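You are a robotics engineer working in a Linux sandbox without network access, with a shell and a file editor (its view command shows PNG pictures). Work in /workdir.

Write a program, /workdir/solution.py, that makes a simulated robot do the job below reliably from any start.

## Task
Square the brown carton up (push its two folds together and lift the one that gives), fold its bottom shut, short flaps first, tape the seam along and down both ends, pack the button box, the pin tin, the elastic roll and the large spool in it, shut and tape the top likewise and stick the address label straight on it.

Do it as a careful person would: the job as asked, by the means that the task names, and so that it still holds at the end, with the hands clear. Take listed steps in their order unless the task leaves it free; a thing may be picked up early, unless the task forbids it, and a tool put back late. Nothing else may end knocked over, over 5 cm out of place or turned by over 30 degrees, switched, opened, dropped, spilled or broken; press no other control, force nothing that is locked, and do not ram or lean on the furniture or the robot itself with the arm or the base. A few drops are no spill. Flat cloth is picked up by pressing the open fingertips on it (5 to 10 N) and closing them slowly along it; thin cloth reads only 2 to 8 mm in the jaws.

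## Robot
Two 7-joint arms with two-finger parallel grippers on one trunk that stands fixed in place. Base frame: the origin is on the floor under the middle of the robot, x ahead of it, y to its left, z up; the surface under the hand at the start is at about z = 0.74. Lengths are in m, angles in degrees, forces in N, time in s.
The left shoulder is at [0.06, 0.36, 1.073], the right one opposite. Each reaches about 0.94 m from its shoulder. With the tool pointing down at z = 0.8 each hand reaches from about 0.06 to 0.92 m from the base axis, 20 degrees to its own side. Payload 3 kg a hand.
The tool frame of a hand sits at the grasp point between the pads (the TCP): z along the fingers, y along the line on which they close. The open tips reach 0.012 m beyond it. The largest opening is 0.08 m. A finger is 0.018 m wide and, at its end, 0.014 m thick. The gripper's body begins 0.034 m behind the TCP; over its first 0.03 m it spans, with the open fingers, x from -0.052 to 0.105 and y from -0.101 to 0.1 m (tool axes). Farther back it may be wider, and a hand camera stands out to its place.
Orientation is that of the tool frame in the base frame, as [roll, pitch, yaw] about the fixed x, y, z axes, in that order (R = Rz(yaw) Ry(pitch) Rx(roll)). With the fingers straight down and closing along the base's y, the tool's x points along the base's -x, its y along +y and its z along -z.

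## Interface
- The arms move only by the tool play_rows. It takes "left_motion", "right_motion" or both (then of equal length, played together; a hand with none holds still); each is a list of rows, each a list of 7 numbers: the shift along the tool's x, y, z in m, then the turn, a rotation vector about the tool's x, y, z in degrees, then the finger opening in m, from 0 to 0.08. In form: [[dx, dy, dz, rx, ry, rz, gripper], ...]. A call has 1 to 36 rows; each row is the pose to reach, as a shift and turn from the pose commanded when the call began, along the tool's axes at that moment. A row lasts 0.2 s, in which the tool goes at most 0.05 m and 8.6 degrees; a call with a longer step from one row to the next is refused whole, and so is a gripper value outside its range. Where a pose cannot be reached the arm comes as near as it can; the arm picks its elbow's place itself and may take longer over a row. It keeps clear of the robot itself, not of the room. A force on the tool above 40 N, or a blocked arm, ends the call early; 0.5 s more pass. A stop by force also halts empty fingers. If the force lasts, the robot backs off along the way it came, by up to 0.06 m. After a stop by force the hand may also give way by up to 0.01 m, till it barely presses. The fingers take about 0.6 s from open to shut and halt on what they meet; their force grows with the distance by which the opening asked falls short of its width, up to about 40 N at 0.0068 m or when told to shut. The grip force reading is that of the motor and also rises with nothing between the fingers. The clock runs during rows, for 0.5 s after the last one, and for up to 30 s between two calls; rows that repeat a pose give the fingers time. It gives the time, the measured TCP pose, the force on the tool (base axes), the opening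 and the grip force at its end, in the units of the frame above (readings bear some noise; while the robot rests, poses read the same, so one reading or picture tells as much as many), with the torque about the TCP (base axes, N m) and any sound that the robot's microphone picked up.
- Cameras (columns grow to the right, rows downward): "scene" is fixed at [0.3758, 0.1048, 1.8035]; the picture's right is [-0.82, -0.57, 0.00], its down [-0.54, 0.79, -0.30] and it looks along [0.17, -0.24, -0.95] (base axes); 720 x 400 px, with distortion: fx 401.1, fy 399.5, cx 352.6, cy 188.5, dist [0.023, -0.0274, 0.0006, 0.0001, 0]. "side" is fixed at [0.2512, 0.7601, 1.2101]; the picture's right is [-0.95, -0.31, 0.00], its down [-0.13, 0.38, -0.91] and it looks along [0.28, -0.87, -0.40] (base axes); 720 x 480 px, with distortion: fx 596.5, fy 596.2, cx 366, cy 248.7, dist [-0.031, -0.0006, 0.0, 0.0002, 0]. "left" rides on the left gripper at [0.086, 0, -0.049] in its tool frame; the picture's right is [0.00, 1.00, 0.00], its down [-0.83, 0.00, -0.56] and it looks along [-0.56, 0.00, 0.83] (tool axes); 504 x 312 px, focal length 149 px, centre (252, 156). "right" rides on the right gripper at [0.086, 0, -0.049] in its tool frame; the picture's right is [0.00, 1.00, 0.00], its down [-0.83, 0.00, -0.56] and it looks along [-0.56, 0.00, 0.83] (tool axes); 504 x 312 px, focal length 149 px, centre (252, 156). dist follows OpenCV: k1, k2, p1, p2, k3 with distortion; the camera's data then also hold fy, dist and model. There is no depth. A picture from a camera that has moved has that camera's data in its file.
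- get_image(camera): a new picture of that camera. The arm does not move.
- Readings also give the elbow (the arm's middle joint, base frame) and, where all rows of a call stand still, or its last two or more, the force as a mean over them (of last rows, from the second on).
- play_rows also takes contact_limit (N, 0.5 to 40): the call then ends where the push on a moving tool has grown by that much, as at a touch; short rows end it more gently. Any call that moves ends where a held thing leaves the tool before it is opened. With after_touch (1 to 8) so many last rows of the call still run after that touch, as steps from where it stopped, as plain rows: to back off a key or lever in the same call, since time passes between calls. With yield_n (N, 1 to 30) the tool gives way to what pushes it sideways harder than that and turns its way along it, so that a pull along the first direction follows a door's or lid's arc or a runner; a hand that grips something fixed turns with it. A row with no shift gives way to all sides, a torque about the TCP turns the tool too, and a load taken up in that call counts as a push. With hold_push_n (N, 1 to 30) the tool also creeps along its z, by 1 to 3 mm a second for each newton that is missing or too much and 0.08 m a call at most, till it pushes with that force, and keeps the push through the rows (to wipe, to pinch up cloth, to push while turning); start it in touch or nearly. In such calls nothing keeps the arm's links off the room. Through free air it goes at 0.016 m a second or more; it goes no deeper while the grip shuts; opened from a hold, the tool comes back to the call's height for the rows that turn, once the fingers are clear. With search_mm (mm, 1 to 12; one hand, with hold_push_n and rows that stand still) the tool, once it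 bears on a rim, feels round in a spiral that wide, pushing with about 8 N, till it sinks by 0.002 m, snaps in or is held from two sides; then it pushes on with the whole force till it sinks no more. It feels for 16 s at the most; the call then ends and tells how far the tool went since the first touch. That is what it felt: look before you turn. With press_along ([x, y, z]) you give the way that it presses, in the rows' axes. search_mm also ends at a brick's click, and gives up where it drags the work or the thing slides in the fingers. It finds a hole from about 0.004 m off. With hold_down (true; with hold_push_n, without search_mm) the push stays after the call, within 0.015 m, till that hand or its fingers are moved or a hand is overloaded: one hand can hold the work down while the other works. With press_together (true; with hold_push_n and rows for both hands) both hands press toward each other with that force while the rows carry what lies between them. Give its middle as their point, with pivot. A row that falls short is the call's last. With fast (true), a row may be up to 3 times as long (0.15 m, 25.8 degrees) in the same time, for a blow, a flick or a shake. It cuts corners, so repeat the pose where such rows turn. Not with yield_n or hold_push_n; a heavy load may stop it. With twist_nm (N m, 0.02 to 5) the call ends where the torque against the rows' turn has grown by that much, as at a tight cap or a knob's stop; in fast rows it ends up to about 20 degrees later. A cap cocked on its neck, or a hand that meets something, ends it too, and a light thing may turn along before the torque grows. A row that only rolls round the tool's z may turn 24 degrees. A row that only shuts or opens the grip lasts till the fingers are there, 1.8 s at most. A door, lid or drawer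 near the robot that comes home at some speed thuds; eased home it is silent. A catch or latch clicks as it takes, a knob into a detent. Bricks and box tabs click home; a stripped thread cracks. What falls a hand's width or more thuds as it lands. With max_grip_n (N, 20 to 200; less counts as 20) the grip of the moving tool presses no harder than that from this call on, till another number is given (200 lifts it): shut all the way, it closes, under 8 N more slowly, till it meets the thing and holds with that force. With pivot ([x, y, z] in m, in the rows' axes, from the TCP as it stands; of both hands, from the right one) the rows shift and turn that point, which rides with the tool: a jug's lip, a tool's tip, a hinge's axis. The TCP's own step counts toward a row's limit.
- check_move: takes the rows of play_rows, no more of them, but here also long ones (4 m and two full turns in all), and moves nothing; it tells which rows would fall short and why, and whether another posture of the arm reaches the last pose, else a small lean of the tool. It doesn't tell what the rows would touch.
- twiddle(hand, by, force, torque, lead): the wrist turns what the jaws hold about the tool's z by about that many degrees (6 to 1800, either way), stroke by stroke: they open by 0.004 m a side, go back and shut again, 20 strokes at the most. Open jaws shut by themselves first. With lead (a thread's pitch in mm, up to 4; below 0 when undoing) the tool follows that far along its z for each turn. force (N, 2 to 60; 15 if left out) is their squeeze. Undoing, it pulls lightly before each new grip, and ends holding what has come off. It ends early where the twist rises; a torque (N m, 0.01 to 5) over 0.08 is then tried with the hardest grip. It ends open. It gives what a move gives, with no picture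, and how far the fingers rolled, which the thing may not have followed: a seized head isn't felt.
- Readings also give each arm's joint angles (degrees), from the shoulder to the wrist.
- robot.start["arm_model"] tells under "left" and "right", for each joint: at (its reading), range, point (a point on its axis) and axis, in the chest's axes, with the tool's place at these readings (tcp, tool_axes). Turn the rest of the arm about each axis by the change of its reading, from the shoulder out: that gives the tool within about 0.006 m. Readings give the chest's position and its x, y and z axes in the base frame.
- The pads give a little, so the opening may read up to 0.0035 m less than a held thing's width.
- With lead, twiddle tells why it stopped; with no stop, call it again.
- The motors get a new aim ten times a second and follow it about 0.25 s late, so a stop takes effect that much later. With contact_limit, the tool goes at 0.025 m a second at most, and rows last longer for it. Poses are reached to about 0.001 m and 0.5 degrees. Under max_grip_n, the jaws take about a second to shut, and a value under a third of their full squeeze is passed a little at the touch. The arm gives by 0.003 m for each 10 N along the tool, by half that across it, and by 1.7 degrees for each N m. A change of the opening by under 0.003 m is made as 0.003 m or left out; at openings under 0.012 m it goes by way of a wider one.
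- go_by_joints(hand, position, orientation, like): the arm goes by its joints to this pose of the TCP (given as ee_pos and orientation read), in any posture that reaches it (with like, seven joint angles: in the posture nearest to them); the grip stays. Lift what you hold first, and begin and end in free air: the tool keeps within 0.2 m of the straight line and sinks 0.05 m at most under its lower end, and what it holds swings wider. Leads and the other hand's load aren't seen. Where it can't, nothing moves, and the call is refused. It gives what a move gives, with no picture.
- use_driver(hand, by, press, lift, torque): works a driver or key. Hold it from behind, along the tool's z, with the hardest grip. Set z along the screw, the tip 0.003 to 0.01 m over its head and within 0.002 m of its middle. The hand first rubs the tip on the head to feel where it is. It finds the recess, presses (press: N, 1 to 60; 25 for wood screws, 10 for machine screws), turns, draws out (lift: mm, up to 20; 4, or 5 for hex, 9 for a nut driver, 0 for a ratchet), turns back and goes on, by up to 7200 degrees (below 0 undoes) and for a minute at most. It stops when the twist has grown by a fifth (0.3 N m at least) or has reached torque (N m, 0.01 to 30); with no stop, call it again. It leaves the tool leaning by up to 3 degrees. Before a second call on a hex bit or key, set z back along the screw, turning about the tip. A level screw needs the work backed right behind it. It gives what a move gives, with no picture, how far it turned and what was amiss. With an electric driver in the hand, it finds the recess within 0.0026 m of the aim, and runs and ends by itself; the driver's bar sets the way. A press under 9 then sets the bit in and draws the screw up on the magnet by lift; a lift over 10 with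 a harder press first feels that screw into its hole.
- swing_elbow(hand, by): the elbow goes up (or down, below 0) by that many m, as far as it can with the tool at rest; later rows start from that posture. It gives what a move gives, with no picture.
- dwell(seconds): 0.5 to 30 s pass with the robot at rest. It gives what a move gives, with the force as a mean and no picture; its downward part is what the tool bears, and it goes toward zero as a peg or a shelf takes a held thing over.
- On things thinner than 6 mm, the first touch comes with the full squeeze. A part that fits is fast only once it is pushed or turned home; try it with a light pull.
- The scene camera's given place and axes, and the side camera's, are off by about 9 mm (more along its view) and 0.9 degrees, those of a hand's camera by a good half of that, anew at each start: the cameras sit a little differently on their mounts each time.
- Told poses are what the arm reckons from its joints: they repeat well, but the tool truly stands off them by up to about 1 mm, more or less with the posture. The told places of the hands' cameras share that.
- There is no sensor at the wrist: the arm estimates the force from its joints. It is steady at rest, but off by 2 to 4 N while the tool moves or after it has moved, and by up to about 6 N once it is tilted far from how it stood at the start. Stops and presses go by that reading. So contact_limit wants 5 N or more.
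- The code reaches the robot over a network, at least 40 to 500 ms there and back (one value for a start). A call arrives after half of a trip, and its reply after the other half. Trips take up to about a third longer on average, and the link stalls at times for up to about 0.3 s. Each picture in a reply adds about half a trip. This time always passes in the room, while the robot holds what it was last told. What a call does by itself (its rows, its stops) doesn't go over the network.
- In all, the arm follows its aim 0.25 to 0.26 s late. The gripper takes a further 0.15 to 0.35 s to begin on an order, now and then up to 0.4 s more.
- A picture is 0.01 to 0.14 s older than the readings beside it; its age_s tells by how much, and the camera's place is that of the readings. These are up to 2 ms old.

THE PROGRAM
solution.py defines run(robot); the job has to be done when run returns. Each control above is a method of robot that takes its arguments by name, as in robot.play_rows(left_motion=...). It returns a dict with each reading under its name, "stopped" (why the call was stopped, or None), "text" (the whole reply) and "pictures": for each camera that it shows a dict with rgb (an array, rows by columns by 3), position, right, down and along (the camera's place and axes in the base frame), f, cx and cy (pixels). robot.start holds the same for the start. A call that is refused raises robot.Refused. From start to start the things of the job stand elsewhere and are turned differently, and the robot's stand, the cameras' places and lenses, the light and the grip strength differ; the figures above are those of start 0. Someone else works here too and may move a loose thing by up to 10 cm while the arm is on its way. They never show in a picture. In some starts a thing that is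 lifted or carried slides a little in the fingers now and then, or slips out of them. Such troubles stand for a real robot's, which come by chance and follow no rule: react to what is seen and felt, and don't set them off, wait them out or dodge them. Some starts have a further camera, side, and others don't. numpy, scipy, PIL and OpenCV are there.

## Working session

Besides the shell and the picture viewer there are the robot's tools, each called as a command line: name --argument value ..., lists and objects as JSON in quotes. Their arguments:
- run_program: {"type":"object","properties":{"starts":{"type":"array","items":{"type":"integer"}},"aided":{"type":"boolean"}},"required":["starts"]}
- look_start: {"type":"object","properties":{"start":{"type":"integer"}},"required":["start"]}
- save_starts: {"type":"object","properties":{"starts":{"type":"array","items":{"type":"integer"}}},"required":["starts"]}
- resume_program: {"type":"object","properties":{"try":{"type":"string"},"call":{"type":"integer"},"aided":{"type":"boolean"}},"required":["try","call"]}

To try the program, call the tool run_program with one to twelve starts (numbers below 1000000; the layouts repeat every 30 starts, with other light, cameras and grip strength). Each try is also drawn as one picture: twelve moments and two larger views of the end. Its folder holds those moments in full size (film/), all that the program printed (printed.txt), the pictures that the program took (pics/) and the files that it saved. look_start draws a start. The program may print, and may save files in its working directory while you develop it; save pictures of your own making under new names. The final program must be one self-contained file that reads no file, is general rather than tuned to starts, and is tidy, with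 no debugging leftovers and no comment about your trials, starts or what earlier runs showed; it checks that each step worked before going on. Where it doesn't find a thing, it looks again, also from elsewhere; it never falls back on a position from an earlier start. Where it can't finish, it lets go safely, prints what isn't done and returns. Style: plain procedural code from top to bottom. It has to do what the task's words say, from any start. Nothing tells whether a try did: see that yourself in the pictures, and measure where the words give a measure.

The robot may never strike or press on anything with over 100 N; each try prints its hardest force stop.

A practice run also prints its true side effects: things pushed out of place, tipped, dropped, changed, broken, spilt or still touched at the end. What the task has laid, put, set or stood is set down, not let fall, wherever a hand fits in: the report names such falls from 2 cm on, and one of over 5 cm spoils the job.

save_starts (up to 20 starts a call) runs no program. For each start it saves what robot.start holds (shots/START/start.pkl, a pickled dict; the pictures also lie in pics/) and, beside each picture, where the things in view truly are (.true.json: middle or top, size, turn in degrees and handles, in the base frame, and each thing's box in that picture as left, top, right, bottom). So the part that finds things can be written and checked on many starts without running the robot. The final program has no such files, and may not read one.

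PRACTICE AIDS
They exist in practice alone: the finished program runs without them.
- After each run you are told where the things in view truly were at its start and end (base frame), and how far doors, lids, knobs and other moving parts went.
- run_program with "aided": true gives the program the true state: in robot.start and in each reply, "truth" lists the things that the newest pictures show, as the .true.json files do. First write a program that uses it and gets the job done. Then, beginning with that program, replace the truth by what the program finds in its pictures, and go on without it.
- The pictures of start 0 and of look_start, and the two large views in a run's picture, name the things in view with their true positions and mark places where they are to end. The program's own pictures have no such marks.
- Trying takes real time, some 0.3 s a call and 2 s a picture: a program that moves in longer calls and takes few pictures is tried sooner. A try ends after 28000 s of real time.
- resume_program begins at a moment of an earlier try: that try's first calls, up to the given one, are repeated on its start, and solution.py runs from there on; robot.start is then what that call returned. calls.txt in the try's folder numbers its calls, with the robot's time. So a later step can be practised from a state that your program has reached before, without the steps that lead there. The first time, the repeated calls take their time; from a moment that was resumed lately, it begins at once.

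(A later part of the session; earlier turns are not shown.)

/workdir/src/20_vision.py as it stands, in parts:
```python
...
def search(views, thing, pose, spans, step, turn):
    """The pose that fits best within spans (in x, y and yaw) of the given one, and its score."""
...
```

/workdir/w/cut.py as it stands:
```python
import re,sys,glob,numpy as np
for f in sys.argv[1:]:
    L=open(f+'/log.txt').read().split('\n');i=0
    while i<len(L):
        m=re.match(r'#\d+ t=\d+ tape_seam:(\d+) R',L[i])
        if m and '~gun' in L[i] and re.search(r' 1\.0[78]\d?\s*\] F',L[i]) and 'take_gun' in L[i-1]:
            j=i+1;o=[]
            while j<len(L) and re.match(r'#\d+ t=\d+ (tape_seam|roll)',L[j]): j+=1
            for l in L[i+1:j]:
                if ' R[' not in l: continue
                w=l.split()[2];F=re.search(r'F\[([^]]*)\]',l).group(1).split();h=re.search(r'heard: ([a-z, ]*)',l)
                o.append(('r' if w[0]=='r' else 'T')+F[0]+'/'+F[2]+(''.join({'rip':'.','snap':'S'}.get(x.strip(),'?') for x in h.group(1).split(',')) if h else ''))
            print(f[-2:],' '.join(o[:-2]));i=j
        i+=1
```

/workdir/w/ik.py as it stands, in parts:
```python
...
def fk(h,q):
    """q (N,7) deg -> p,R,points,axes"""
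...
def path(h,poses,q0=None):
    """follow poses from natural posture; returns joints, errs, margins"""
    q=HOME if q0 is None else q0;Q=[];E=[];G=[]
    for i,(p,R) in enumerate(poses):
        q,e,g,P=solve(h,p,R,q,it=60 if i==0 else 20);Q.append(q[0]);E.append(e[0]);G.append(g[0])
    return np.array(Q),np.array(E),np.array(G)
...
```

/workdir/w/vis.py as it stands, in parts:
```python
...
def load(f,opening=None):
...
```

```bash
cd /workdir; python w/cut.py runs/086_start3[2-9] runs/086_start41 | cut -c1-420; sed -n 1,40p w/head.py
```

```text
32 T1/-3 r7/-3. r6/-5. r7/-3 r6/-5. T2/-5. r4/-5 r4/-3 r4/1 T3/1... T1/0.... T2/-4 r2/-4 r-2/-4. r-3/-4 r-6/-4 r-5/-4. r-4/-3 r-4/-4. T1/-5 T0/-5 T0/-6 T-3/-3S
32 T2/-4 r6/-4.S. r6/-5S. r6/-6. T2/-3. r1/-3 r1/-3 r2/-2 r2/-2 r2/3 T2/4... T0/-1... T2/-4 r2/-4 r2/-4 r-2/-4. r-6/-4 r-5/-2. r-5/-2 r-5/-2. T1/-6S.
33 T1/-3 r6/-2 r5/-3 r7/-2 r6/-2 T2/-2 r2/-3 r2/-2 r2/-3 r2/-3 r2/-3 r2/0 r2/4 T1/5 T-1/2 T1/-1 r1/-3 r-2/-3 r-5/-2. r-5/-1. r-6/-1 r-5/-1. T0/-3 T1/-2S
34 T-2/-5 r2/-4. r4/-5 r3/-7. r3/-5 r2/-7. r4/-5 T0/-5. r0/-5 r-1/-4 r0/0 T-1/2... T-2/-2... T-2/-5 r-10/-7. r-8/-4. r-8/-4 r-10/-4. T-2/-6 T-3/-7 T-4/-6S
34 T-2/-7 r1/-5 r2/-5. r3/-5 r0/-8. r4/-6 r1/-7. r3/-6 T-2/-7 r-3/-5 r-3/-5 r-1/-3 r-1/1. T0/2.. T-1/-1.... T-1/-5 r-9/-5. r-10/-4. r-7/-4 r-8/-4. T-2/-7S.
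35 T-1/-4 r5/-3. r4/-4. r3/-4. r5/-3 T0/-3 r0/-4 r0/-2 r0/3. T0/4... T-1/0... T0/-3 r-6/-4. r-7/-3. r-6/-4 r-7/-3. T-1/-5 T-1/-4 T-3/-3S
35 T0/-3 r6/-3. r4/-6. r4/-5. T-1/-3 r-1/-4 r-1/-4 r-1/-4 r-1/-4 r0/-1. r0/3 T0/4.. T0/0.... T-1/-4 r-8/-4. r-8/-3. r-5/-4 r-8/-3 r-8/-4. T-1/-4S.S.S.
36 T2/-5 r8/-5. r7/-7. r6/-8 r6/-6. T3/-4. r4/2 T3/3... T2/-1... T2/-5 r-6/-6. r-4/-6. r-3/-3 r-4/-6. T1/-6 T2/-6 T2/-6 T0/-3
37 T0/-4 r5/-4. r3/-5. r5/-4 r6/-4 r4/-5. r6/-4 T0/-5 r0/-6 r0/-6 r-1/-5 r0/-4 r0/1. T0/5... T-1/0... T-1/-5 r-1/-4 r-5/-4. r-6/-4 r-6/-5. r-7/-4 r-5/-4. T0/-5 T0/-6 T-3/-7S
39 T0/-3 r5/-2. r2/-6. r4/-4 r4/-4 r5/-6. T0/-3. r0/-3 r0/-1 r0/3 T2/5... T0/0... T0/-4 r-7/-4. r-6/-2. r-7/-2 r-5/-2. T-1/-4 T0/-3S
39 T0/-5 r5/-3. r4/-7. r5/-6. T0/-4 r0/-4 r0/-4 r0/-4 r0/0. r0/2 T3/6.. T1/-1.... T0/-3 r-8/-5. r-7/-2. r-7/-3 r-6/-1. T0/-4S.
41 T2/-6 r8/-3. r7/-7. r8/-7. T2/-4 r3/-5 r3/-5 r4/-1. r3/1 T5/2... T4/-1... T2/-6 r-3/-4. r-2/-3. r-4/-6 r-2/-4. r-4/-3 T4/-6 T-1/-7S
41 T2/-7 r8/-4. r9/-6. r6/-5. r9/-6 T2/-7 r4/-5 r3/-4 r2/-4 r2/-4 r2/1. T6/3.. T4/-2.... T2/-6 r-5/-7. r-5/-6. r-5/-2 r-6/-5. T3/-6S.
import sys;sys.path.insert(0,'/workdir/w')
import dev,aid
m=dev.build();globals().update({k:v for k,v in m.__dict__.items() if k[:2]!='__'})
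def setup(robot,cp=None):
    global spy
    spy=dev.Spy(robot,m)
    if cp: dev.restore(spy,'/workdir/runs/'+cp)
    else: begin(spy)
    return spy
def shot(tag,*hs):
    spy.tag=tag
    o=[spy.get_image(camera=h)['pictures'][h] for h in hs];spy.tag='';return o
def W(): 
    w=[t['now'] for n,t in spy.now.items() if n.endswith('wall') and 'now' in t];return min(min(x,180-x) for x in w) if w else None
def adopt(robot,cp,n,openings):
    """resume between checkpoints"""
    global spy
    import pickle
    spy=dev.Spy(robot,m);d=pickle.load(open('/workdir/runs/'+cp,'rb'));T=d.pop('_truth');T.update(spy.now);spy.truth=T;spy.n=n;S.update(d);begin(spy);S['opening']=dict(zip(HANDS,openings));return spy
```

```bash
cd /workdir; grep -n "tape_seam\|roll:" runs/086_start36/log.txt | sed 's/ j\[[^]]*\] e[0-9.]*//g' | tail -22 | cut -c1-230; cat runs/086_start36/printed.txt | tail -3; echo; grep -n "tape_seam\|roll:" runs/086_start35/log.txt | sed 's/ j\[[^]]*\] e[0-9.]*//g' | sed -n 14,24p | cut -c1-200
```

```text
117:#120 t=249 tape_seam:1127 R[ 0.744 -0.132 1.02 ] F[ 2 1 -5] w21.9 !! the right upper arm leant on something, up to 16 N C[0.51,-0.142,0.861] -160/90 Bb=90 Bf=90 Bl=90 Br=90 Tf=2 Wb=92 Wr=88 ~gun[0.745,-0.131,0.977]/-161/91
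118:#121 t=251 roll:1115 R[ 0.746 -0.134 1.005] F[ 8 1 -5] w22.4 !! the right upper arm leant on something, up to 25 N | heard: rip C[0.51,-0.141,0.861] -160/90 Bb=90 Bf=90 Bl=90 Br=90 Tf=3 Wb=92 Wr=88 ~gun[0.744,-0.134,0.961]/-16
119:#122 t=253 roll:1115 R[ 0.746 -0.132 1.023] F[ 7 1 -7] w22.6 !! the right upper arm leant on something, up to 19 N | heard: rip C[0.51,-0.141,0.861] -160/90 Bb=90 Bf=90 Bl=90 Br=90 Tf=3 Wb=92 Wr=88 ~gun[0.743,-0.132,0.979]/-16
120:#123 t=255 roll:1115 R[ 0.746 -0.132 1.045] F[ 6 0 -8] w22.6  C[0.509,-0.141,0.861] -159/90 Bb=90 Bf=90 Bl=90 Br=90 Tf=3 Wb=92 Wr=88 ~gun[0.743,-0.132,1.001]/-162/91
121:#124 t=256 roll:1118 R[ 0.744 -0.132 1.046] F[ 6 3 -6] w22.6 !! heard: rip C[0.509,-0.141,0.861] -159/90 Bb=90 Bf=90 Bl=90 Br=90 Tf=3 Wb=92 Wr=88
122:#125 t=262 tape_seam:1129 R[ 0.657 -0.164 1.107] F[ 3 0 -4] w22.0 !! heard: rip C[0.509,-0.14,0.861] -159/90 Bb=90 Bf=90 Bl=90 Br=90 Wb=92 Wl=88 Wr=88 ~gun[0.673,-0.158,1.066]/157/91
123:#126 t=264 roll:1115 R[ 0.65 -0.166 1.107] F[4 1 2] w22.0  C[0.509,-0.14,0.861] -159/90 Bb=90 Bf=90 Bl=90 Br=90 Tf=4 Wb=92 Wr=88 ~gun[0.666,-0.16,1.066]/169/90
124:#127 t=268 tape_seam:1132 R[ 0.54 -0.206 1.11 ] F[3 1 3] w21.9 !! heard: rip, rip, rip C[0.509,-0.139,0.861] -159/90 Bb=90 Bf=90 Bl=90 Br=90 Tf=4 Wb=92 Wr=88 ~gun[0.564,-0.197,1.074]/23/91
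125:#128 t=272 tape_seam:1134 L[ 0.507 -0.154 0.938] F[6 5 0] w60.0  C[0.509,-0.14,0.861] -159/90 Bb=90 Bf=90 Bl=90 Br=90 Tf=4 Wb=92 Wl=88 Wr=88
126:#129 t=273 tape_seam:1136 L[ 0.508 -0.155 0.926] F[ 4 4 26] w60.0  C[0.509,-0.139,0.861] -159/90 Bb=90 Bf=90 Bl=90 Br=90 Tf=4 Wb=92 Wl=88 Wr=88
127:#130 t=280 tape_seam:1138 R[ 0.315 -0.29 1.055] F[ 2 2 -1] w22.2 !! heard: rip, rip, rip C[0.508,-0.136,0.861] -159/90 Bb=90 Bf=90 Bl=90 Br=90 Tf=6 Wb=92 Wl=88 Wr=88 ~gun[0.355,-0.275,1.047]/19/89
128:#131 t=287 tape_seam:1139 R[ 0.253 -0.312 0.954] F[ 2 0 -5] w21.9  C[0.508,-0.136,0.861] -159/90 Bb=90 Bf=90 Bl=90 Br=90 Tf=6 Wb=92 Wl=88 Wr=88 ~gun[0.293,-0.299,0.967]/19/90
129:#132 t=288 roll:1115 R[ 0.26 -0.309 0.963] F[-6 -2 -6] w22.0 !! heard: rip C[0.508,-0.136,0.861] -159/90 Bb=90 Bf=90 Bl=90 Br=90 Tf=6 Wb=92 Wl=88 Wr=88 ~gun[0.3,-0.295,0.974]/19/90
130:#133 t=290 roll:1115 R[ 0.26 -0.31 0.95] F[-4 -2 -6] w22.0 !! heard: rip C[0.508,-0.136,0.861] -159/90 Bb=90 Bf=90 Bl=90 Br=90 Tf=6 Wb=92 Wl=88 Wr=88 ~gun[0.301,-0.296,0.961]/19/90
131:#134 t=292 roll:1115 R[ 0.26 -0.309 0.937] F[-3 -1 -3] w22.0  C[0.508,-0.136,0.861] -159/90 Bb=90 Bf=90 Bl=90 Br=90 Tf=6 Wb=92 Wl=88 Wr=88 ~gun[0.301,-0.295,0.948]/19/90
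132:#135 t=293 roll:1115 R[ 0.26 -0.309 0.925] F[-4 -1 -6] w22.0 !! heard: rip C[0.508,-0.136,0.861] -159/90 Bb=90 Bf=90 Bl=90 Br=90 Tf=6 Wb=92 Wl=88 Wr=88 ~gun[0.301,-0.295,0.936]/19/90
133:#136 t=296 tape_seam:1144 R[ 0.335 -0.282 1.024] F[ 1 0 -6] w23.0  C[0.508,-0.136,0.861] -159/90 Bb=90 Bf=90 Bl=90 Br=90 Tf=6 Wb=92 Wl=88 Wr=88 ~gun[0.371,-0.27,1.003]/18/89
134:#137 t=298 tape_seam:1144 R[ 0.348 -0.278 1.031] F[ 2 2 -6] w23.0  C[0.508,-0.136,0.861] -159/90 Bb=90 Bf=90 Bl=90 Br=90 Tf=6 Wb=92 Wl=88 Wr=88 ~gun[0.382,-0.266,1.007]/18/89
135:#138 t=299 tape_seam:1144 R[ 0.361 -0.273 1.037] F[ 2 1 -6] w23.0  C[0.508,-0.136,0.861] -159/90 Bb=90 Bf=90 Bl=90 Br=90 Tf=6 Wb=92 Wl=88 Wr=88 ~gun[0.394,-0.262,1.01]/17/89
136:#139 t=300 tape_seam:1144 R[ 0.375 -0.267 1.043] F[ 0 -1 -3] w22.8  C[0.508,-0.136,0.861] -159/90 Bb=90 Bf=90 Bl=90 Br=90 Tf=6 Wb=92 Wl=88 Wr=88 ~gun[0.405,-0.257,1.013]/17/89
137:#140 t=301 tape_seam:1144 R[ 0.389 -0.262 1.048] F[-7 -3 4] w23.2  C[0.508,-0.135,0.861] -159/90 Bb=90 Bf=90 Bl=90 Br=90 Tf=7 Wb=92 Wl=88 Wr=88 ~gun[0.415,-0.253,1.015]/17/89
138:#141 t=302 tape_seam:1144 R[ 0.403 -0.256 1.052] F[-5 -3 9] w23.9  C[0.508,-0.134,0.861] -159/90 Bb=90 Bf=90 Bl=90 Br=90 Tf=8 Wb=92 Wl=88 Wr=88 ~gun[0.425,-0.249,1.016]/16/89
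TROUBLE in taping its bottom call 141 : the tape does not cut ['<lambda>:1491', 'tape_shut:1425', 'tape_seam:1148']
cps {1: 15, 2: 45, 3: 58, 4: 108} t=302

143:#147 t=361 tape_seam:1138 R[ 0.371 -0.226 1.053] F[-1 -2 0] w22.0 !! heard: rip, rip, rip C[0.603,-0.16,0.861] 179/90 Bb=90 Bf=90 Bl=90 Br=90 Wb=92 Wl=88 Wr=88 ~gun[0.413,-0.225,1.046]/-2/90
144:#148 t=367 tape_seam:1139 R[ 0.305 -0.224 0.954] F[ 0 0 -3] w22.0  C[0.603,-0.16,0.861] 179/90 Bb=90 Bf=90 Bl=90 Br=90 Wb=92 Wl=88 Wr=88 ~gun[0.345,-0.223,0.967]/-2/90
145:#149 t=369 roll:1115 R[ 0.313 -0.223 0.963] F[-6 -1 -4] w22.0 !! heard: rip C[0.604,-0.161,0.861] 179/90 Bb=90 Bf=90 Bl=90 Br=90 Wb=92 Wl=88 Wr=88 ~gun[0.354,-0.223,0.974]/-2/90
146:#150 t=371 roll:1115 R[ 0.313 -0.223 0.95 ] F[-7 -2 -3] w22.0 !! heard: rip C[0.604,-0.161,0.861] 179/90 Bb=90 Bf=90 Bl=90 Br=90 Wb=92 Wl=88 Wr=88 ~gun[0.354,-0.223,0.961]/-2/90
147:#151 t=373 roll:1115 R[ 0.313 -0.223 0.937] F[-6 -1 -4] w22.0  C[0.604,-0.161,0.861] 179/90 Bb=90 Bf=90 Bl=90 Br=90 Wb=92 Wl=88 Wr=88 ~gun[0.354,-0.223,0.948]/-2/90
148:#152 t=375 roll:1115 R[ 0.313 -0.223 0.925] F[-7 -2 -3] w22.0 !! heard: rip C[0.604,-0.161,0.861] 180/90 Bb=90 Bf=90 Bl=90 Br=90 Wb=92 Wl=88 Wr=88 ~gun[0.354,-0.223,0.936]/-2/90
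149:#153 t=378 tape_seam:1144 R[ 0.392 -0.226 1.023] F[-1 -2 -5] w22.0  C[0.608,-0.161,0.861] -179/90 Bb=90 Bf=90 Bl=90 Br=90 Wb=92 Wl=88 Wr=88 ~gun[0.43,-0.226,1.006]/-2/90
150:#154 t=380 tape_seam:1144 R[ 0.406 -0.227 1.031] F[-1 -2 -4] w22.0  C[0.608,-0.161,0.861] -179/90 Bb=90 Bf=90 Bl=90 Br=90 Wb=92 Wl=88 Wr=88 ~gun[0.443,-0.227,1.01]/-2/90
151:#155 t=381 tape_seam:1144 R[ 0.42 -0.227 1.038] F[-3 -1 -3] w22.0 !! heard: snap C[0.608,-0.161,0.861] -179/90 Bb=90 Bf=90 Bl=90 Br=90 Wb=92 Wl=88 Wr=88 ~gun[0.455,-0.226,1.013]/-2/90
152:#156 t=385 tape_seam:1149 R[ 0.38 -0.227 1.166] F[-2 -2 -5] w22.0  C[0.608,-0.161,0.861] -179/90 Bb=90 Bf=90 Bl=90 Br=90 Wb=92 Wl=88 Wr=88 ~gun[0.415,-0.226,1.142]/-2/90
153:#157 t=388 tape_seam:1150 L[ 0.603 -0.08 1.079] F[-3 -2 1] w59.8  C[0.608,-0.161,0.861] -179/90 Bb=90 Bf=90 Bl=90 Br=90 Wb=92 Wl=88 Wr=88
```

```bash
cd /workdir; grep -H "leant on" runs/08[0-7]*/log.txt | sed 's/ C\[.*//' | cut -c1-260 | awk -F: '{c[$1]++; if(c[$1]<=2) print}' | head -40
```

```text
runs/086_start36/log.txt:#120 t=249 tape_seam:1127 R[ 0.744 -0.132 1.02 ] F[ 2 1 -5] w21.9 j[ -7 57 14 63 70 102 83] e1.18 !! the right upper arm leant on something, up to 16 N
runs/086_start36/log.txt:#121 t=251 roll:1115 R[ 0.746 -0.134 1.005] F[ 8 1 -5] w22.4 j[ -9 59 16 63 68 100 89] e1.17 !! the right upper arm leant on something, up to 25 N | heard: rip
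```

```bash
cd /workdir; ls runs/086_start36 | grep -v "^p[0-9]" ; ls runs/086_start36/film; grep -n "#119\|#118\|#120\|#123\|#124" runs/086_start36/log.txt | cut -c1-200; grep -n SURVEY runs/086_start36/log.txt | cut -c1-400
```

```text
calls.txt
cp_1.pkl
cp_2.pkl
cp_3.pkl
cp_4.pkl
film
film.png
log.txt
pics
printed.txt
solution.py
00_0s.png
01_27s.png
02_47s.png
03_69s.png
04_90s.png
05_110s.png
06_126s.png
07_149s.png
08_176s.png
09_218s.png
10_262s.png
11_303s.png
115:#118 t=240 take_gun:1081 R[ 0.454 -0.562 0.869] F[ 1 -2 -4] w22.0 j[ 2 5 -28 148 5 28 -44] e1.38  C[0.51,-0.142,0.861] -160/90 Bb=90 Bf=90 Bl=90 Br=90 Tf=2 Wb=92 Wr=88 ~gun[0.489,-0.536,0.868]/13/
116:#119 t=243 tape_seam:1126 R[ 0.452 -0.403 1.081] F[ 2 1 -6] w21.9 j[ -7 5 -30 134 63 115 -55] e1.38  C[0.51,-0.142,0.861] -160/90 Bb=90 Bf=90 Bl=90 Br=90 Tf=2 Wb=92 Wr=88 ~gun[0.492,-0.402,1.098]/
117:#120 t=249 tape_seam:1127 R[ 0.744 -0.132 1.02 ] F[ 2 1 -5] w21.9 j[ -7 57 14 63 70 102 83] e1.18 !! the right upper arm leant on something, up to 16 N C[0.51,-0.142,0.861] -160/90 Bb=90 Bf=90 Bl=
120:#123 t=255 roll:1115 R[ 0.746 -0.132 1.045] F[ 6 0 -8] w22.6 j[ -9 56 17 64 69 101 92] e1.19  C[0.509,-0.141,0.861] -159/90 Bb=90 Bf=90 Bl=90 Br=90 Tf=3 Wb=92 Wr=88 ~gun[0.743,-0.132,1.001]/-162/9
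121:#124 t=256 roll:1118 R[ 0.744 -0.132 1.046] F[ 6 3 -6] w22.6 j[ -9 55 17 64 69 100 91] e1.19 !! heard: rip C[0.509,-0.141,0.861] -159/90 Bb=90 Bf=90 Bl=90 Br=90 Tf=3 Wb=92 Wr=88
14:   SURVEY edge 0.286  flat carton -1.5,-0.8,-0.5° | tape gun 1.0,1.4,2.5° | label -1.8,-0.3,0.4° | board -2.1,-0.6,0.2° | button box -2.4,-0.4,0.2° | pin tin -2.4,-0.5,0.4° | elastic roll -2.4,-0.4,0.4° | large spool -2.1,-0.3,0.2° {'flat spot': array([ 0.391 , -0.2644,  0.    ]), 'spot': array([ 0.46  , -0.2519,  0.    ]), 'tape spot': array([ 0.5309, -0.2013,  0.    ])}
```

View /workdir/runs/086_start36/film/10_262s.png

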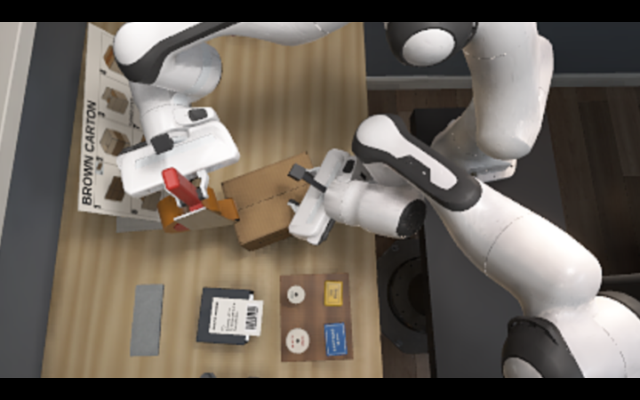

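```bash
cd /workdir; python - <<'E'
import json,glob
f=sorted(glob.glob('shots/6/pics/*.true.json'))
print(f)
for g in f[:4]:
    d=json.load(open(g))
    d=d if isinstance(d,list) else d.get('things',d)
    print(g,[ (t['name'],t.get('centre') or t.get('top'),t.get('size')) for t in d if 'flap' not in t['name'] and 'wall' not in t['name']])
E
sed -n 1,60p w/ik.py; ls shots/6/pics
```

```text
['shots/6/pics/000_left.true.json', 'shots/6/pics/000_right.true.json', 'shots/6/pics/000_scene.true.json', 'shots/6/pics/000_side.true.json']
shots/6/pics/000_left.true.json [('brown carton', [0.464, -0.192, 0.742], [0.2, 0.101, 0.004]), ('button box', [0.4, 0.102, 0.76], [0.07, 0.048, 0.024]), ('brown carton inside', [0.424, -0.213, 0.813], [0.188, 0.128]), ('pin tin', [0.402, -0.002, 0.758], [0.06, 0.044, 0.02]), ('elastic roll', [0.488, 0.104, 0.76], [0.054, 0.054, 0.024]), ('large spool', [0.49, 0.0, 0.776], [0.04, 0.04, 0.056]), ('address label', [0.624, 0.046, 0.815], [0.076, 0.114, 0.0]), ('red tape gun', [0.489, -0.536, 0.769], [0.307, 0.125, 0.058]), ('grey cardigan', [0.645, 0.259, 0.768], None), ('label feeder', [0.65, 0.043, 0.777], [0.12, 0.118, 0.075]), ('carton leaflet', [0.862, -0.378, 0.873], [0.42, 0.193, 0.265]), ('notions board', [0.445, 0.051, 0.744], [0.2, 0.17, 0.008])]
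shots/6/pics/000_right.true.json [('brown carton', [0.464, -0.192, 0.742], [0.2, 0.101, 0.004]), ('button box', [0.4, 0.102, 0.76], [0.07, 0.048, 0.024]), ('brown carton inside', [0.424, -0.213, 0.813], [0.188, 0.128]), ('pin tin', [0.402, -0.002, 0.758], [0.06, 0.044, 0.02]), ('elastic roll', [0.488, 0.104, 0.76], [0.054, 0.054, 0.024]), ('large spool', [0.49, 0.0, 0.776], [0.04, 0.04, 0.056]), ('address label', [0.624, 0.046, 0.815], [0.076, 0.114, 0.0]), ('red tape gun', [0.489, -0.536, 0.769], [0.307, 0.125, 0.058]), ('grey cardigan', [0.645, 0.259, 0.768], None), ('label feeder', [0.65, 0.043, 0.777], [0.12, 0.118, 0.075]), ('carton leaflet', [0.862, -0.378, 0.873], [0.42, 0.193, 0.265]), ('notions board', [0.445, 0.051, 0.744], [0.2, 0.17, 0.008])]
shots/6/pics/000_scene.true.json [('brown carton', [0.464, -0.192, 0.742], [0.2, 0.101, 0.004]), ('button box', [0.4, 0.102, 0.76], [0.07, 0.048, 0.024]), ('brown carton inside', [0.424, -0.213, 0.813], [0.188, 0.128]), ('pin tin', [0.402, -0.002, 0.758], [0.06, 0.044, 0.02]), ('elastic roll', [0.488, 0.104, 0.76], [0.054, 0.054, 0.024]), ('large spool', [0.49, 0.0, 0.776], [0.04, 0.04, 0.056]), ('address label', [0.624, 0.046, 0.815], [0.076, 0.114, 0.0]), ('red tape gun', [0.489, -0.536, 0.769], [0.307, 0.125, 0.058]), ('grey cardigan', [0.645, 0.259, 0.768], None), ('label feeder', [0.65, 0.043, 0.777], [0.12, 0.118, 0.075]), ('carton leaflet', [0.862, -0.378, 0.873], [0.42, 0.193, 0.265]), ('notions board', [0.445, 0.051, 0.744], [0.2, 0.17, 0.008])]
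shots/6/pics/000_side.true.json [('brown carton', [0.464, -0.192, 0.742], [0.2, 0.101, 0.004]), ('button box', [0.4, 0.102, 0.76], [0.07, 0.048, 0.024]), ('brown carton inside', [0.424, -0.213, 0.813], [0.188, 0.128]), ('pin tin', [0.402, -0.002, 0.758], [0.06, 0.044, 0.02]), ('elastic roll', [0.488, 0.104, 0.76], [0.054, 0.054, 0.024]), ('large spool', [0.49, 0.0, 0.776], [0.04, 0.04, 0.056]), ('address label', [0.624, 0.046, 0.815], [0.076, 0.114, 0.0]), ('red tape gun', [0.489, -0.536, 0.769], [0.307, 0.125, 0.058]), ('grey cardigan', [0.645, 0.259, 0.768], None), ('label feeder', [0.65, 0.043, 0.777], [0.12, 0.118, 0.075]), ('carton leaflet', [0.862, -0.378, 0.873], [0.42, 0.193, 0.265]), ('notions board', [0.445, 0.051, 0.744], [0.2, 0.17, 0.008])]
import numpy as np,pickle
from scipy.spatial.transform import Rotation as Rot
_s=pickle.load(open('/workdir/shots/0/start.pkl','rb'));AM=_s['arm_model'];CH=np.array([0,0,1.073])
M={h:{k:np.array(v,float) for k,v in AM[h].items()} for h in AM}
def _rot(a,t):
    K=np.array([[0,-a[2],a[1]],[a[2],0,-a[0]],[-a[1],a[0],0]])
    return np.eye(3)+np.sin(t)[:,None,None]*K+(1-np.cos(t))[:,None,None]*(K@K)
def fk(h,q):
    """q (N,7) deg -> p,R,points,axes"""
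    m=M[h];q=np.atleast_2d(q);N=len(q);R=np.tile(np.eye(3),(N,1,1));t=np.zeros((N,3));P=[];A=[]
    for i in range(7):
        a=m['axis'][i]/np.linalg.norm(m['axis'][i]);p=m['point'][i]
        P.append(R@p+t+CH);A.append(R@a)
        Ri=_rot(a,np.radians(q[:,i]-m['at'][i]))
        t=t+np.einsum('nij,nj->ni',R,p-Ri@p);R=R@Ri
    return R@m['tcp']+t+CH,R@m['tool_axes'].T,np.stack(P,1),np.stack(A,1)
def solve(h,p,R,q,it=60,bias=0.3):
    m=M[h];lo,hi=m['range'].T;q=np.array(np.atleast_2d(q),float);mid=(lo+hi)/2;half=(hi-lo)/2
    for k in range(it):
        pp,RR,P,A=fk(h,q)
        e=np.c_[p-pp,0.3*Rot.from_matrix(R@RR.transpose(0,2,1)).as_rotvec()]
        J=np.concatenate([np.cross(A,pp[:,None]-P),0.3*A],2).transpose(0,2,1)
        Ji=J.transpose(0,2,1)@np.linalg.inv(J@J.transpose(0,2,1)+1e-4*np.eye(6))
        dq=np.einsum('nij,nj->ni',Ji,e)
        if k<it-8:
            n=-bias*((q-mid)/half)**5;n[:,2]-=bias*0.15*np.radians(q[:,2])
            dq+=n-np.einsum('nij,nj->ni',Ji@J,n)
        dq*=np.minimum(1,0.4/np.abs(dq).max(1,keepdims=True).clip(1e-9))
        q=np.clip(q+np.degrees(dq),lo,hi)
    pp,RR,P,A=fk(h,q)
    err=np.linalg.norm(np.c_[p-pp,0.3*Rot.from_matrix(R@RR.transpose(0,2,1)).as_rotvec()],axis=1)
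    return q,err,np.minimum(q-lo,hi-q).min(1),P
HOME=np.array([10,15,0,120,0,45,0.])
def path(h,poses,q0=None):
    """follow poses from natural posture; returns joints, errs, margins"""
    q=HOME if q0 is None else q0;Q=[];E=[];G=[]
    for i,(p,R) in enumerate(poses):
        q,e,g,P=solve(h,p,R,q,it=60 if i==0 else 20);Q.append(q[0]);E.append(e[0]);G.append(g[0])
    return np.array(Q),np.array(E),np.array(G)
def allsol(h,p,R,n=40,seed=0):
    lo,hi=M[h]['range'].T;rg=np.random.default_rng(seed);q=rg.uniform(lo,hi,(n,7));q[:,:3]=rg.uniform([-60,-30,-60],[60,60,60],(n,3))
    q,e,g,P=solve(h,p,R,q,it=100);ok=e<0.002;o=[]
    for i in np.argsort(-g):
        if ok[i] and all(np.abs(q[i]-x).max()>25 for x,_,_ in o): o.append((q[i],g[i],P[i]))
    return o
000_left.json
000_left.png
000_left.true.json
000_right.json
000_right.png
000_right.true.json
000_scene.json
000_scene.png
000_scene.true.json
000_side.json
000_side.png
000_side.true.json
```

```bash
cd /workdir; python - <<'E'
import json,glob,sys
sys.path.insert(0,'w')
import ik,numpy as np
np.set_printoptions(precision=3,suppress=True)
p,R,P,A=ik.fk('right',np.array([-9,59,16,63,68,100,89.]));print(p);print(P[0]);print(A[0])
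for k in range(30):
    T={}
    for g in glob.glob(f'shots/{k}/pics/*.true.json'):
        d=json.load(open(g));d=d if isinstance(d,list) else d.get('things',d)
        T.update({t['name']:t for t in d})
    t=T.get('carton leaflet');l=T['label feeder']
    print(k,t and (t['centre'],t['yaw']),'feeder',l['centre'][:2],[ (n,x['centre']) for n,x in T.items() if not any(w in n for w in('carton','label','board','gun','spool','roll','tin','box'))])
E
```

```text
[[ 0.747 -0.14   0.999]]
[[ 0.06  -0.36   1.073]
 [ 0.06  -0.36   1.073]
 [ 0.327 -0.402  1.236]
 [ 0.371 -0.386  1.168]
 [ 0.743 -0.36   1.044]
 [ 0.743 -0.36   1.044]
 [ 0.78  -0.234  0.999]]
[[ 0.     0.     1.   ]
 [ 0.156  0.988  0.   ]
 [ 0.847 -0.134  0.515]
 [ 0.01   0.972  0.236]
 [ 0.859  0.113 -0.5  ]
 [ 0.479  0.171  0.861]
 [-0.329  0.944 -0.005]]
0 None feeder [0.745, 0.07] [('grey cardigan', [0.745, 0.309, 0.768])]Traceback (most recent call last):
  File "<stdin>", line 11, in <module>
KeyError: 'label feeder'
```

```bash
cd /workdir; ls shots; python - <<'E'
import json,glob,sys,os
for k in sorted(map(int,os.listdir('shots'))):
    T={}
    for g in glob.glob(f'shots/{k}/pics/*.true.json'):
        d=json.load(open(g));d=d if isinstance(d,list) else d.get('things',d)
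        T.update({t['name']:t for t in d})
    if not T: continue
    t=T.get('carton leaflet');l=T.get('label feeder')
    print(k,t and (t['centre'][:2],t['yaw']),'feeder',l and l['centre'][:2],[ (n[:9],x['centre'][:2]) for n,x in T.items() if not any(w in n for w in('carton','label','board','gun','spool','roll','tin','box','grey'))] or '')
E
grep -h SURVEY runs/08[3-6]*/log.txt | cut -c1-22 | head -0; for d in runs/08[3-6]*; do echo -n "${d##*start}:$(grep -h SURVEY $d/log.txt 2>/dev/null| awk '{print $3}') "; done
```

```text
0
1
10
11
12
13
14
15
16
17
18
19
2
20
21
22
23
24
25
26
27
28
29
3
4
5
6
7
8
9
0 None feeder [0.745, 0.07] 
1 None feeder None 
2 None feeder None 
3 None feeder None 
4 None feeder [0.822, -0.033] 
5 None feeder None 
6 ([0.862, -0.378], -86.0) feeder [0.65, 0.043] 
7 None feeder None 
8 None feeder [0.671, 0.02] 
9 None feeder None 
10 None feeder None 
11 None feeder None 
12 None feeder None 
13 None feeder None 
14 None feeder None 
15 None feeder [0.795, 0.07] 
16 None feeder None 
17 None feeder None 
18 None feeder None 
19 None feeder None 
20 None feeder [0.645, 0.07] 
21 None feeder [0.725, -0.035] 
22 None feeder None 
23 None feeder [0.695, 0.02] 
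24 None feeder None 
25 None feeder None 
26 None feeder None 
27 None feeder [0.769, 0.061] 
28 ([0.904, -0.214], -91.0) feeder [0.63, 0.144] 
29 None feeder None 
28:0.290 6:0.290 0:0.390 1:0.486 16: 20:0.292 21:0.392 28:0.290 6:0.290 7:0.490 28: 32:0.490 33:0.388 34:0.438 35:0.440 36:0.286 37:0.494 39:0.488 41:0.390 43: 46: 
```

```bash
cd /workdir; python - <<'E'
import cv2,numpy as np
M=np.zeros((6*190,5*330,3),np.uint8)
for k in range(30):
    im=cv2.resize(cv2.imread(f'shots/{k}/pics/000_scene.png'),(330,190),interpolation=cv2.INTER_AREA)
    cv2.putText(im,str(k),(3,16),0,0.6,(0,255,255),2);M[k//5*190:k//5*190+190,k%5*330:k%5*330+330]=im
cv2.imwrite('w/a.png',M)
E
```

```text
(no output)
```

View /workdir/w/a.png

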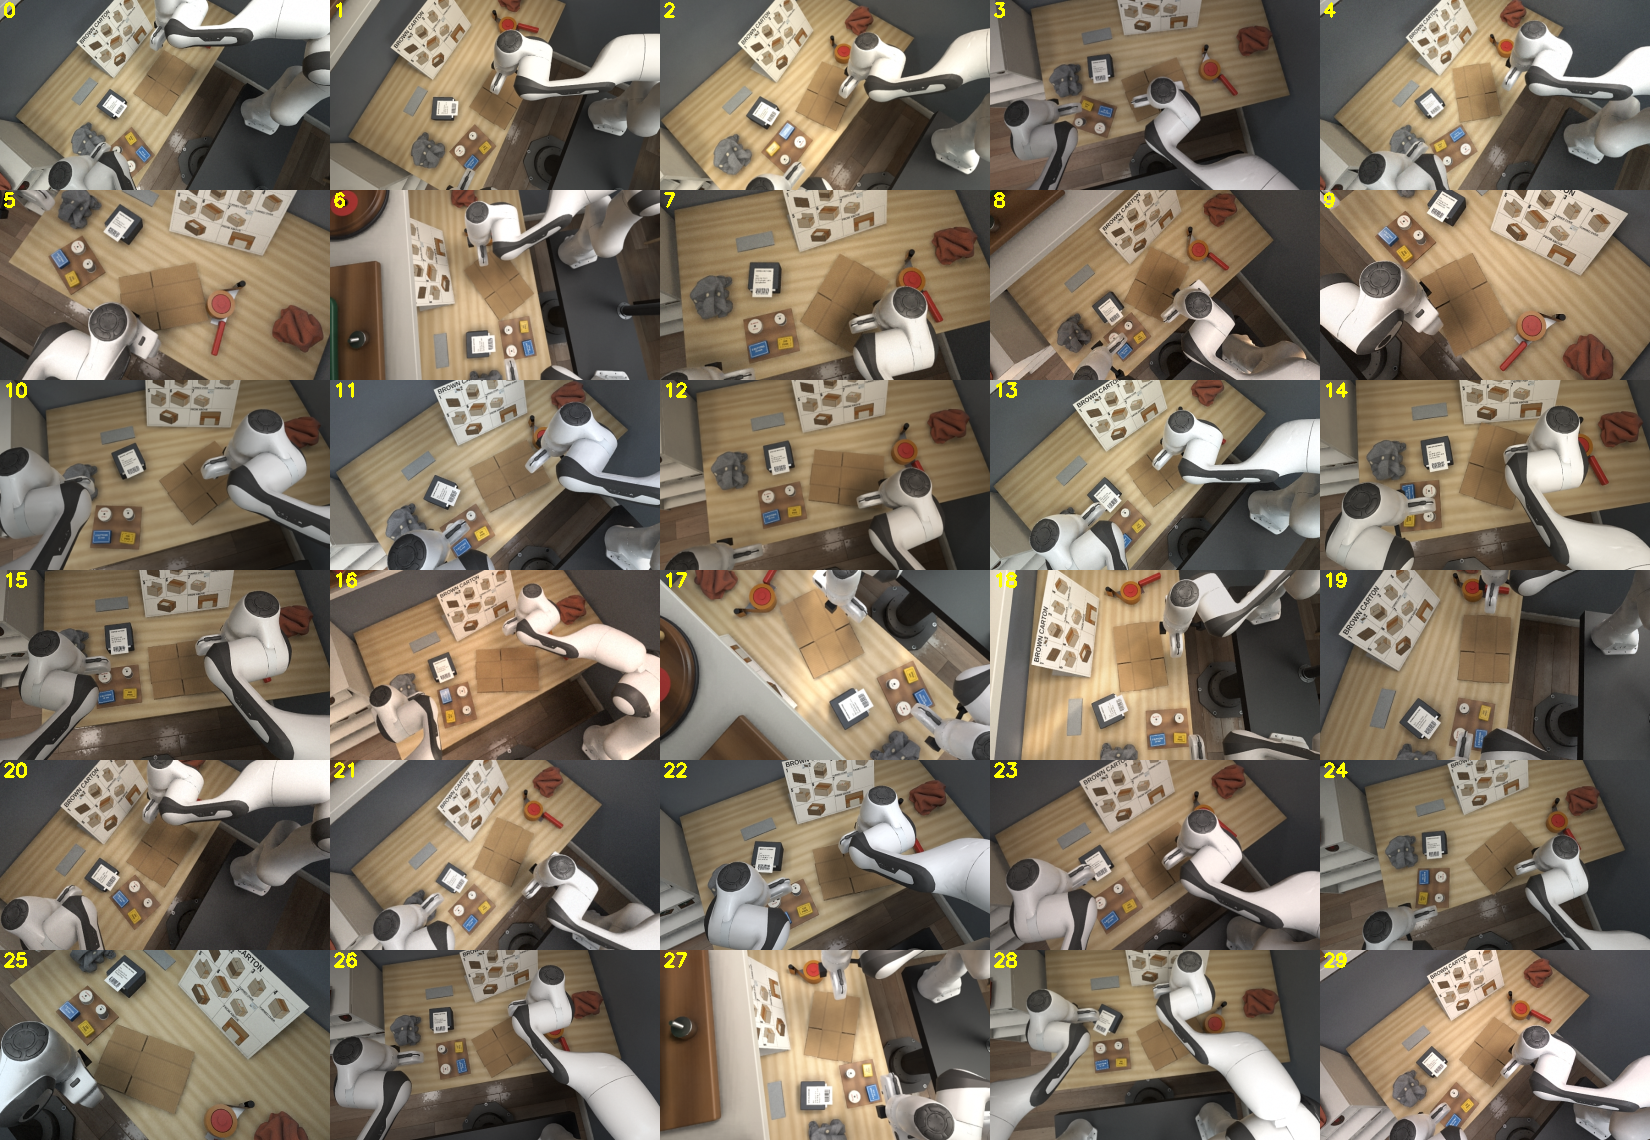

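```bash
cd /workdir; for d in runs/08*_start6 runs/08*_start20 runs/08*_start28; do echo $d; grep "tape_seam" $d/log.txt | sed -n 2,3p | sed 's/ Bb.*//' | cut -c1-170; done; grep -h "leant" runs/0[0-7]*/log.txt 2>/dev/null| sed 's/ C\[.*//' | cut -c1-200 | tail -5; cat runs/086_start36/pics/000_s*.json | tr -d '\n ' | cut -c1-700; ls runs/086_start36/pics | head -5
```

```text
runs/081_start6
runs/082_start6
runs/083_start6
runs/084_start6
runs/081_start20
runs/084_start20
#120 t=252 tape_seam:1120 R[ 0.752 -0.138 1.023] F[2 2 1] w21.9 j[ -5 55 10 65 75 101 82] e1.19  C[0.515,-0.138,0.861] -162/90
#126 t=266 tape_seam:1122 R[ 0.663 -0.166 1.104] F[3 2 1] w21.9 j[-16 32 17 94 73 100 55] e1.30  C[0.515,-0.136,0.861] -162/90
runs/081_start28
runs/082_start28
runs/083_start28
runs/084_start28
#120 t=278 tape_seam:1120 R[ 0.75 -0.144 1.021] F[-1 -3 -5] w22.0 j[ -2 53 3 68 79 102 80] e1.20  C[0.513,-0.136,0.861] -164/90
#124 t=291 tape_seam:1122 R[ 0.66 -0.169 1.103] F[-2 -2 -4] w22.0 j[ -6 29 4 96 78 103 54] e1.31  C[0.513,-0.136,0.861] -164/90
runs/085_start28
{"position":[0.4534,0.0178,1.8008],"right":[-0.9998,0.0192,0.0],"down":[0.0186,0.969,-0.2465],"along":[-0.0047,-0.2465,-0.9691],"f":479.8,"cx":352.6,"cy":188.5,"fy":477.9,"dist":[0.023,-0.0274,0.0006,0.0001,0],"model":"radial","age_s":0.11}{"position":[0.0786,-0.804,1.4638],"right":[0.7714,-0.6364,0.0],"down":[-0.4238,-0.5137,-0.746],"along":[0.4747,0.5755,-0.6659],"f":636.6,"cx":366.0,"cy":248.7,"fy":636.3,"dist":[-0.031,-0.0006,0.0,0.0002,0],"model":"radial","age_s":0.12}
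000_left.json
000_left.png
000_right.json
000_right.png
000_scene.json
```

View /workdir/shots/6/pics/000_side.png

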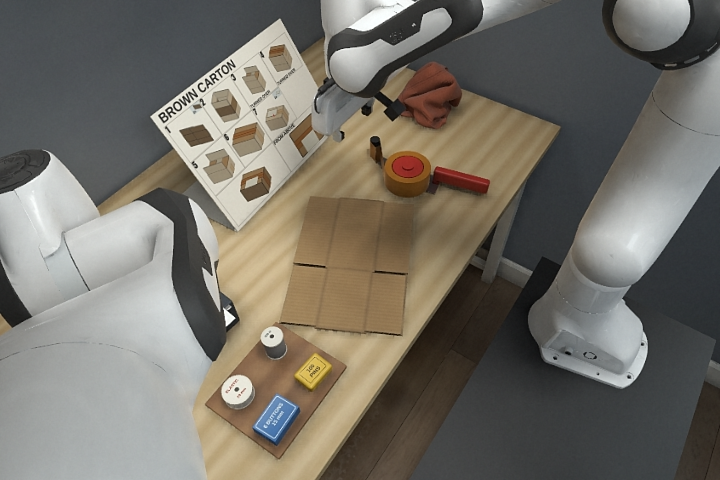

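```bash
cd /workdir; python - <<'E'
import re,glob,sys,numpy as np
sys.path.insert(0,'w');import ik
for f in sorted(glob.glob('runs/08[4-6]*/log.txt')):
    best=None;L=None
    for l in open(f):
        m=re.search(r' L\[[^]]*\] F\[[^]]*\] w\S+ j\[([^]]*)\]',l)
        if m: L=np.array(m.group(1).split(),float)
        m=re.search(r'(tape_seam|roll):\d+ R\[([^]]*)\] F\[[^]]*\] w\S+ j\[([^]]*)\]',l)
        if m:
            j=np.array(m.group(3).split(),float)
            if best is None or j[1]>best[0][1]: best=(j,m.group(2),L)
    if best:
        P=ik.fk('right',best[0])[2][0];Q=ik.fk('left',best[2])[2][0]
        print(f[5:16],best[0].astype(int),best[1],'wrist',P[4].round(2),'Lwrist',Q[4].round(2),Q[6].round(2))
E
```

```text
084_start0/ [-18  58  25  66  68  85  83]  0.803 -0.186 1.021 wrist [ 0.74 -0.4   1.06] Lwrist [ 0.36 -0.17  1.1 ] [ 0.45 -0.15  0.99]
084_start1/ [-17  68  24  56  70  79  82]  0.849 -0.225 0.953 wrist [ 0.75 -0.42  1.  ] Lwrist [ 0.45 -0.12  1.04] [ 0.51 -0.13  0.92]
084_start20 [ -5  55  10  65  75 101  82]  0.752 -0.138 1.023 wrist [ 0.74 -0.35  1.07] Lwrist [ 0.29 -0.22  1.05] [ 0.41 -0.18  0.99]
084_start21 [-18  60  18  58  70  95  86]  0.808 -0.254 1.021 wrist [ 0.75 -0.46  1.07] Lwrist [ 0.38 -0.23  1.1 ] [ 0.46 -0.21  0.99]
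084_start28 [ -2  61   3  64  78 102  76]  0.749 -0.144 0.952 wrist [ 0.74 -0.36  1.  ] Lwrist [ 0.28 -0.19  0.98] [ 0.41 -0.17  0.92]
084_start7/ [-23  62  24  57  69  83  86]  0.848 -0.289 1.02  wrist [ 0.74 -0.49  1.06] Lwrist [ 0.46 -0.18  1.12] [ 0.51 -0.18  0.99]
086_start32 [-18  69  24  57  70  80  87]  0.844 -0.232 0.939 wrist [ 0.74 -0.43  0.98] Lwrist [ 0.45 -0.12  1.05] [ 0.51 -0.13  0.93]
086_start33 [-16  59  22  63  70  88  89]  0.805 -0.195 1.006 wrist [ 0.74 -0.4   1.06] Lwrist [ 0.37 -0.17  1.09] [ 0.46 -0.15  0.99]
086_start34 [-22  71  31  56  61  81  89]  0.829 -0.234 0.938 wrist [ 0.75 -0.44  0.98] Lwrist [ 0.42 -0.16  1.04] [ 0.49 -0.16  0.92]
086_start35 [-17  72  23  50  66  89  90]  0.826 -0.229 0.94  wrist [ 0.75 -0.44  0.98] Lwrist [ 0.41 -0.17  1.03] [ 0.48 -0.17  0.92]
086_start36 [ -9  59  16  63  68 100  89]  0.746 -0.134 1.005 wrist [ 0.74 -0.36  1.04] Lwrist [ 0.29 -0.22  1.05] [ 0.4  -0.18  0.99]
086_start37 [-24  63  27  59  67  81  92]  0.848 -0.29 1.006 wrist [ 0.74 -0.48  1.05] Lwrist [ 0.46 -0.17  1.12] [ 0.52 -0.18  0.99]
086_start39 [-16  70  20  53  74  82  88]  0.852 -0.237 0.939 wrist [ 0.75 -0.44  0.98] Lwrist [ 0.45 -0.12  1.04] [ 0.52 -0.12  0.92]
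086_start41 [-14  68  23  57  66  88  88]  0.805 -0.179 0.939 wrist [ 0.75 -0.39  0.99] Lwrist [ 0.37 -0.16  1.03] [ 0.46 -0.15  0.93]
```

```bash
cd /workdir; cat > w/near.py <<'E'
import re,glob,sys,numpy as np
sys.path.insert(0,'/workdir/w');import ik
def skel(h,j):
    p,R,P,A=ik.fk(h,j);P=P[0];A=A[0];p=p[0]
    pts=[P[1],P[2],P[3],P[3]+0.0825*np.cross(A[3],A[4])*np.sign(np.cross(A[3],A[4])@(P[4]-P[3])),P[4],P[6],p-0.1*R[0][:,2]]
    return np.vstack([a+(b-a)*np.linspace(0,1,12)[:,None] for a,b in zip(pts,pts[1:])])
for f in sys.argv[1:]:
    J={};best={}
    for l in open(f+'/log.txt'):
        for h,k in(('left','L'),('right','R')):
            m=re.search(r' %s\[[^]]*\] F\[[^]]*\] w\S+ j\[([^]]*)\]'%k,l)
            if m: J[h]=np.array(m.group(1).split(),float)
        if len(J)==2 and l[0]=='#' and re.search('tape_seam|roll:',l):
            a,b=skel('left',J['left']),skel('right',J['right']);D=np.linalg.norm(a[:,None]-b[:36],axis=2);i,k=np.unravel_index(D.argmin(),D.shape)
            if D.min()<best.get('d',9): best=dict(d=round(D.min(),3),call=l.split()[0],left=i//12,right=k//12)
    print(f[5:],best)
E
python w/near.py runs/084_start{20,28,0} runs/086_start{36,33,41}
```

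```text
084_start20 {'d': np.float64(0.217), 'call': '#120', 'left': np.int64(3), 'right': np.int64(0)}
084_start28 {'d': np.float64(0.219), 'call': '#120', 'left': np.int64(3), 'right': np.int64(0)}
084_start0 {'d': np.float64(0.264), 'call': '#120', 'left': np.int64(3), 'right': np.int64(1)}
086_start36 {'d': np.float64(0.211), 'call': '#120', 'left': np.int64(3), 'right': np.int64(0)}
086_start33 {'d': np.float64(0.262), 'call': '#122', 'left': np.int64(3), 'right': np.int64(1)}
086_start41 {'d': np.float64(0.26), 'call': '#341', 'left': np.int64(3), 'right': np.int64(1)}
```

```bash
cd /workdir; cat > w/seat.py <<'E'
import re,glob,sys,numpy as np
sys.path.insert(0,'/workdir/w');import ik
for f in sys.argv[1:]:
    o=[];last=None;g=None
    for l in open(f+'/log.txt'):
        m=re.match(r'#(\d+) t=(\d+) (\w+):\d+ R\[([^]]*)\] F\[[^]]*\] w(\S+) j\[([^]]*)\]',l);q=re.search(r'~gun\[([^]]*)\]/(\S+)/(\d+)',l)
        if not(m and q): continue
        if not 10<float(m.group(5))<30: last=None;o.append('|' if float(m.group(5))>10 else 'LOST');continue
        R=ik.fk('right',np.array(m.group(6).split(),float))[1][0];d=(np.array(q.group(1).split(','),float)-np.array(m.group(4).split(),float))@R*1e3
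        if last is None or abs(d-last).max()>2.6: o.append(f"#{m.group(1)}t{m.group(2)}{m.group(3)[:4]}{d.round().astype(int).tolist()}/{q.group(3)}".replace(' ',''));last=d
    print(f[5:],' '.join(o))
E
python w/seat.py runs/084_start{0,1,7,20,21,28} runs/086_start{32,33,34,35,36,37,39,41}
```

```text
084_start0 #117t241take[-34,17,1]/0
084_start1 #115t239take[-35,17,0]/0 #366t810tape[-36,14,-1]/90 #367t816put_[-36,17,3]/3
084_start7 #144t312take[-34,16,0]/0 #153t332roll[-34,19,0]/90 #171t392tape[-34,16,0]/90
084_start20 #117t241take[-35,16,1]/0
084_start21 #117t268take[-34,17,-1]/0
084_start28 #117t268take[-35,17,0]/0
086_start32 #115t242take[-37,17,0]/0 #384t824put_[-36,17,2]/2
086_start33 #118t246take[-36,17,21]/0 #145t310tape[-33,16,21]/90 #149t321tape[-38,17,16]/90 #178t387take[-38,17,0]/0
086_start34 #131t274take[-39,18,-1]/0 #155t339tape[-38,15,-1]/90 #161t356put_[-39,18,0]/1 #389t867tape[-38,15,1]/90 #392t879put_[-39,18,1]/3
086_start35 #132t312take[-39,18,0]/0 #378t940tape[-36,18,0]/90 #390t976put_[-39,18,0]/0
086_start36 #117t238take[-40,18,0]/0 #136t296tape[-41,14,-1]/89
086_start37 #133t252take[-36,18,0]/0 #162t321tape[-36,15,-1]/89 #167t336put_[-36,18,1]/0
086_start39 #128t255take[-40,18,1]/0 #136t272roll[-37,18,3]/91 #413t845take[-40,18,0]/0
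086_start41 #118t282take[-37,17,0]/0
```

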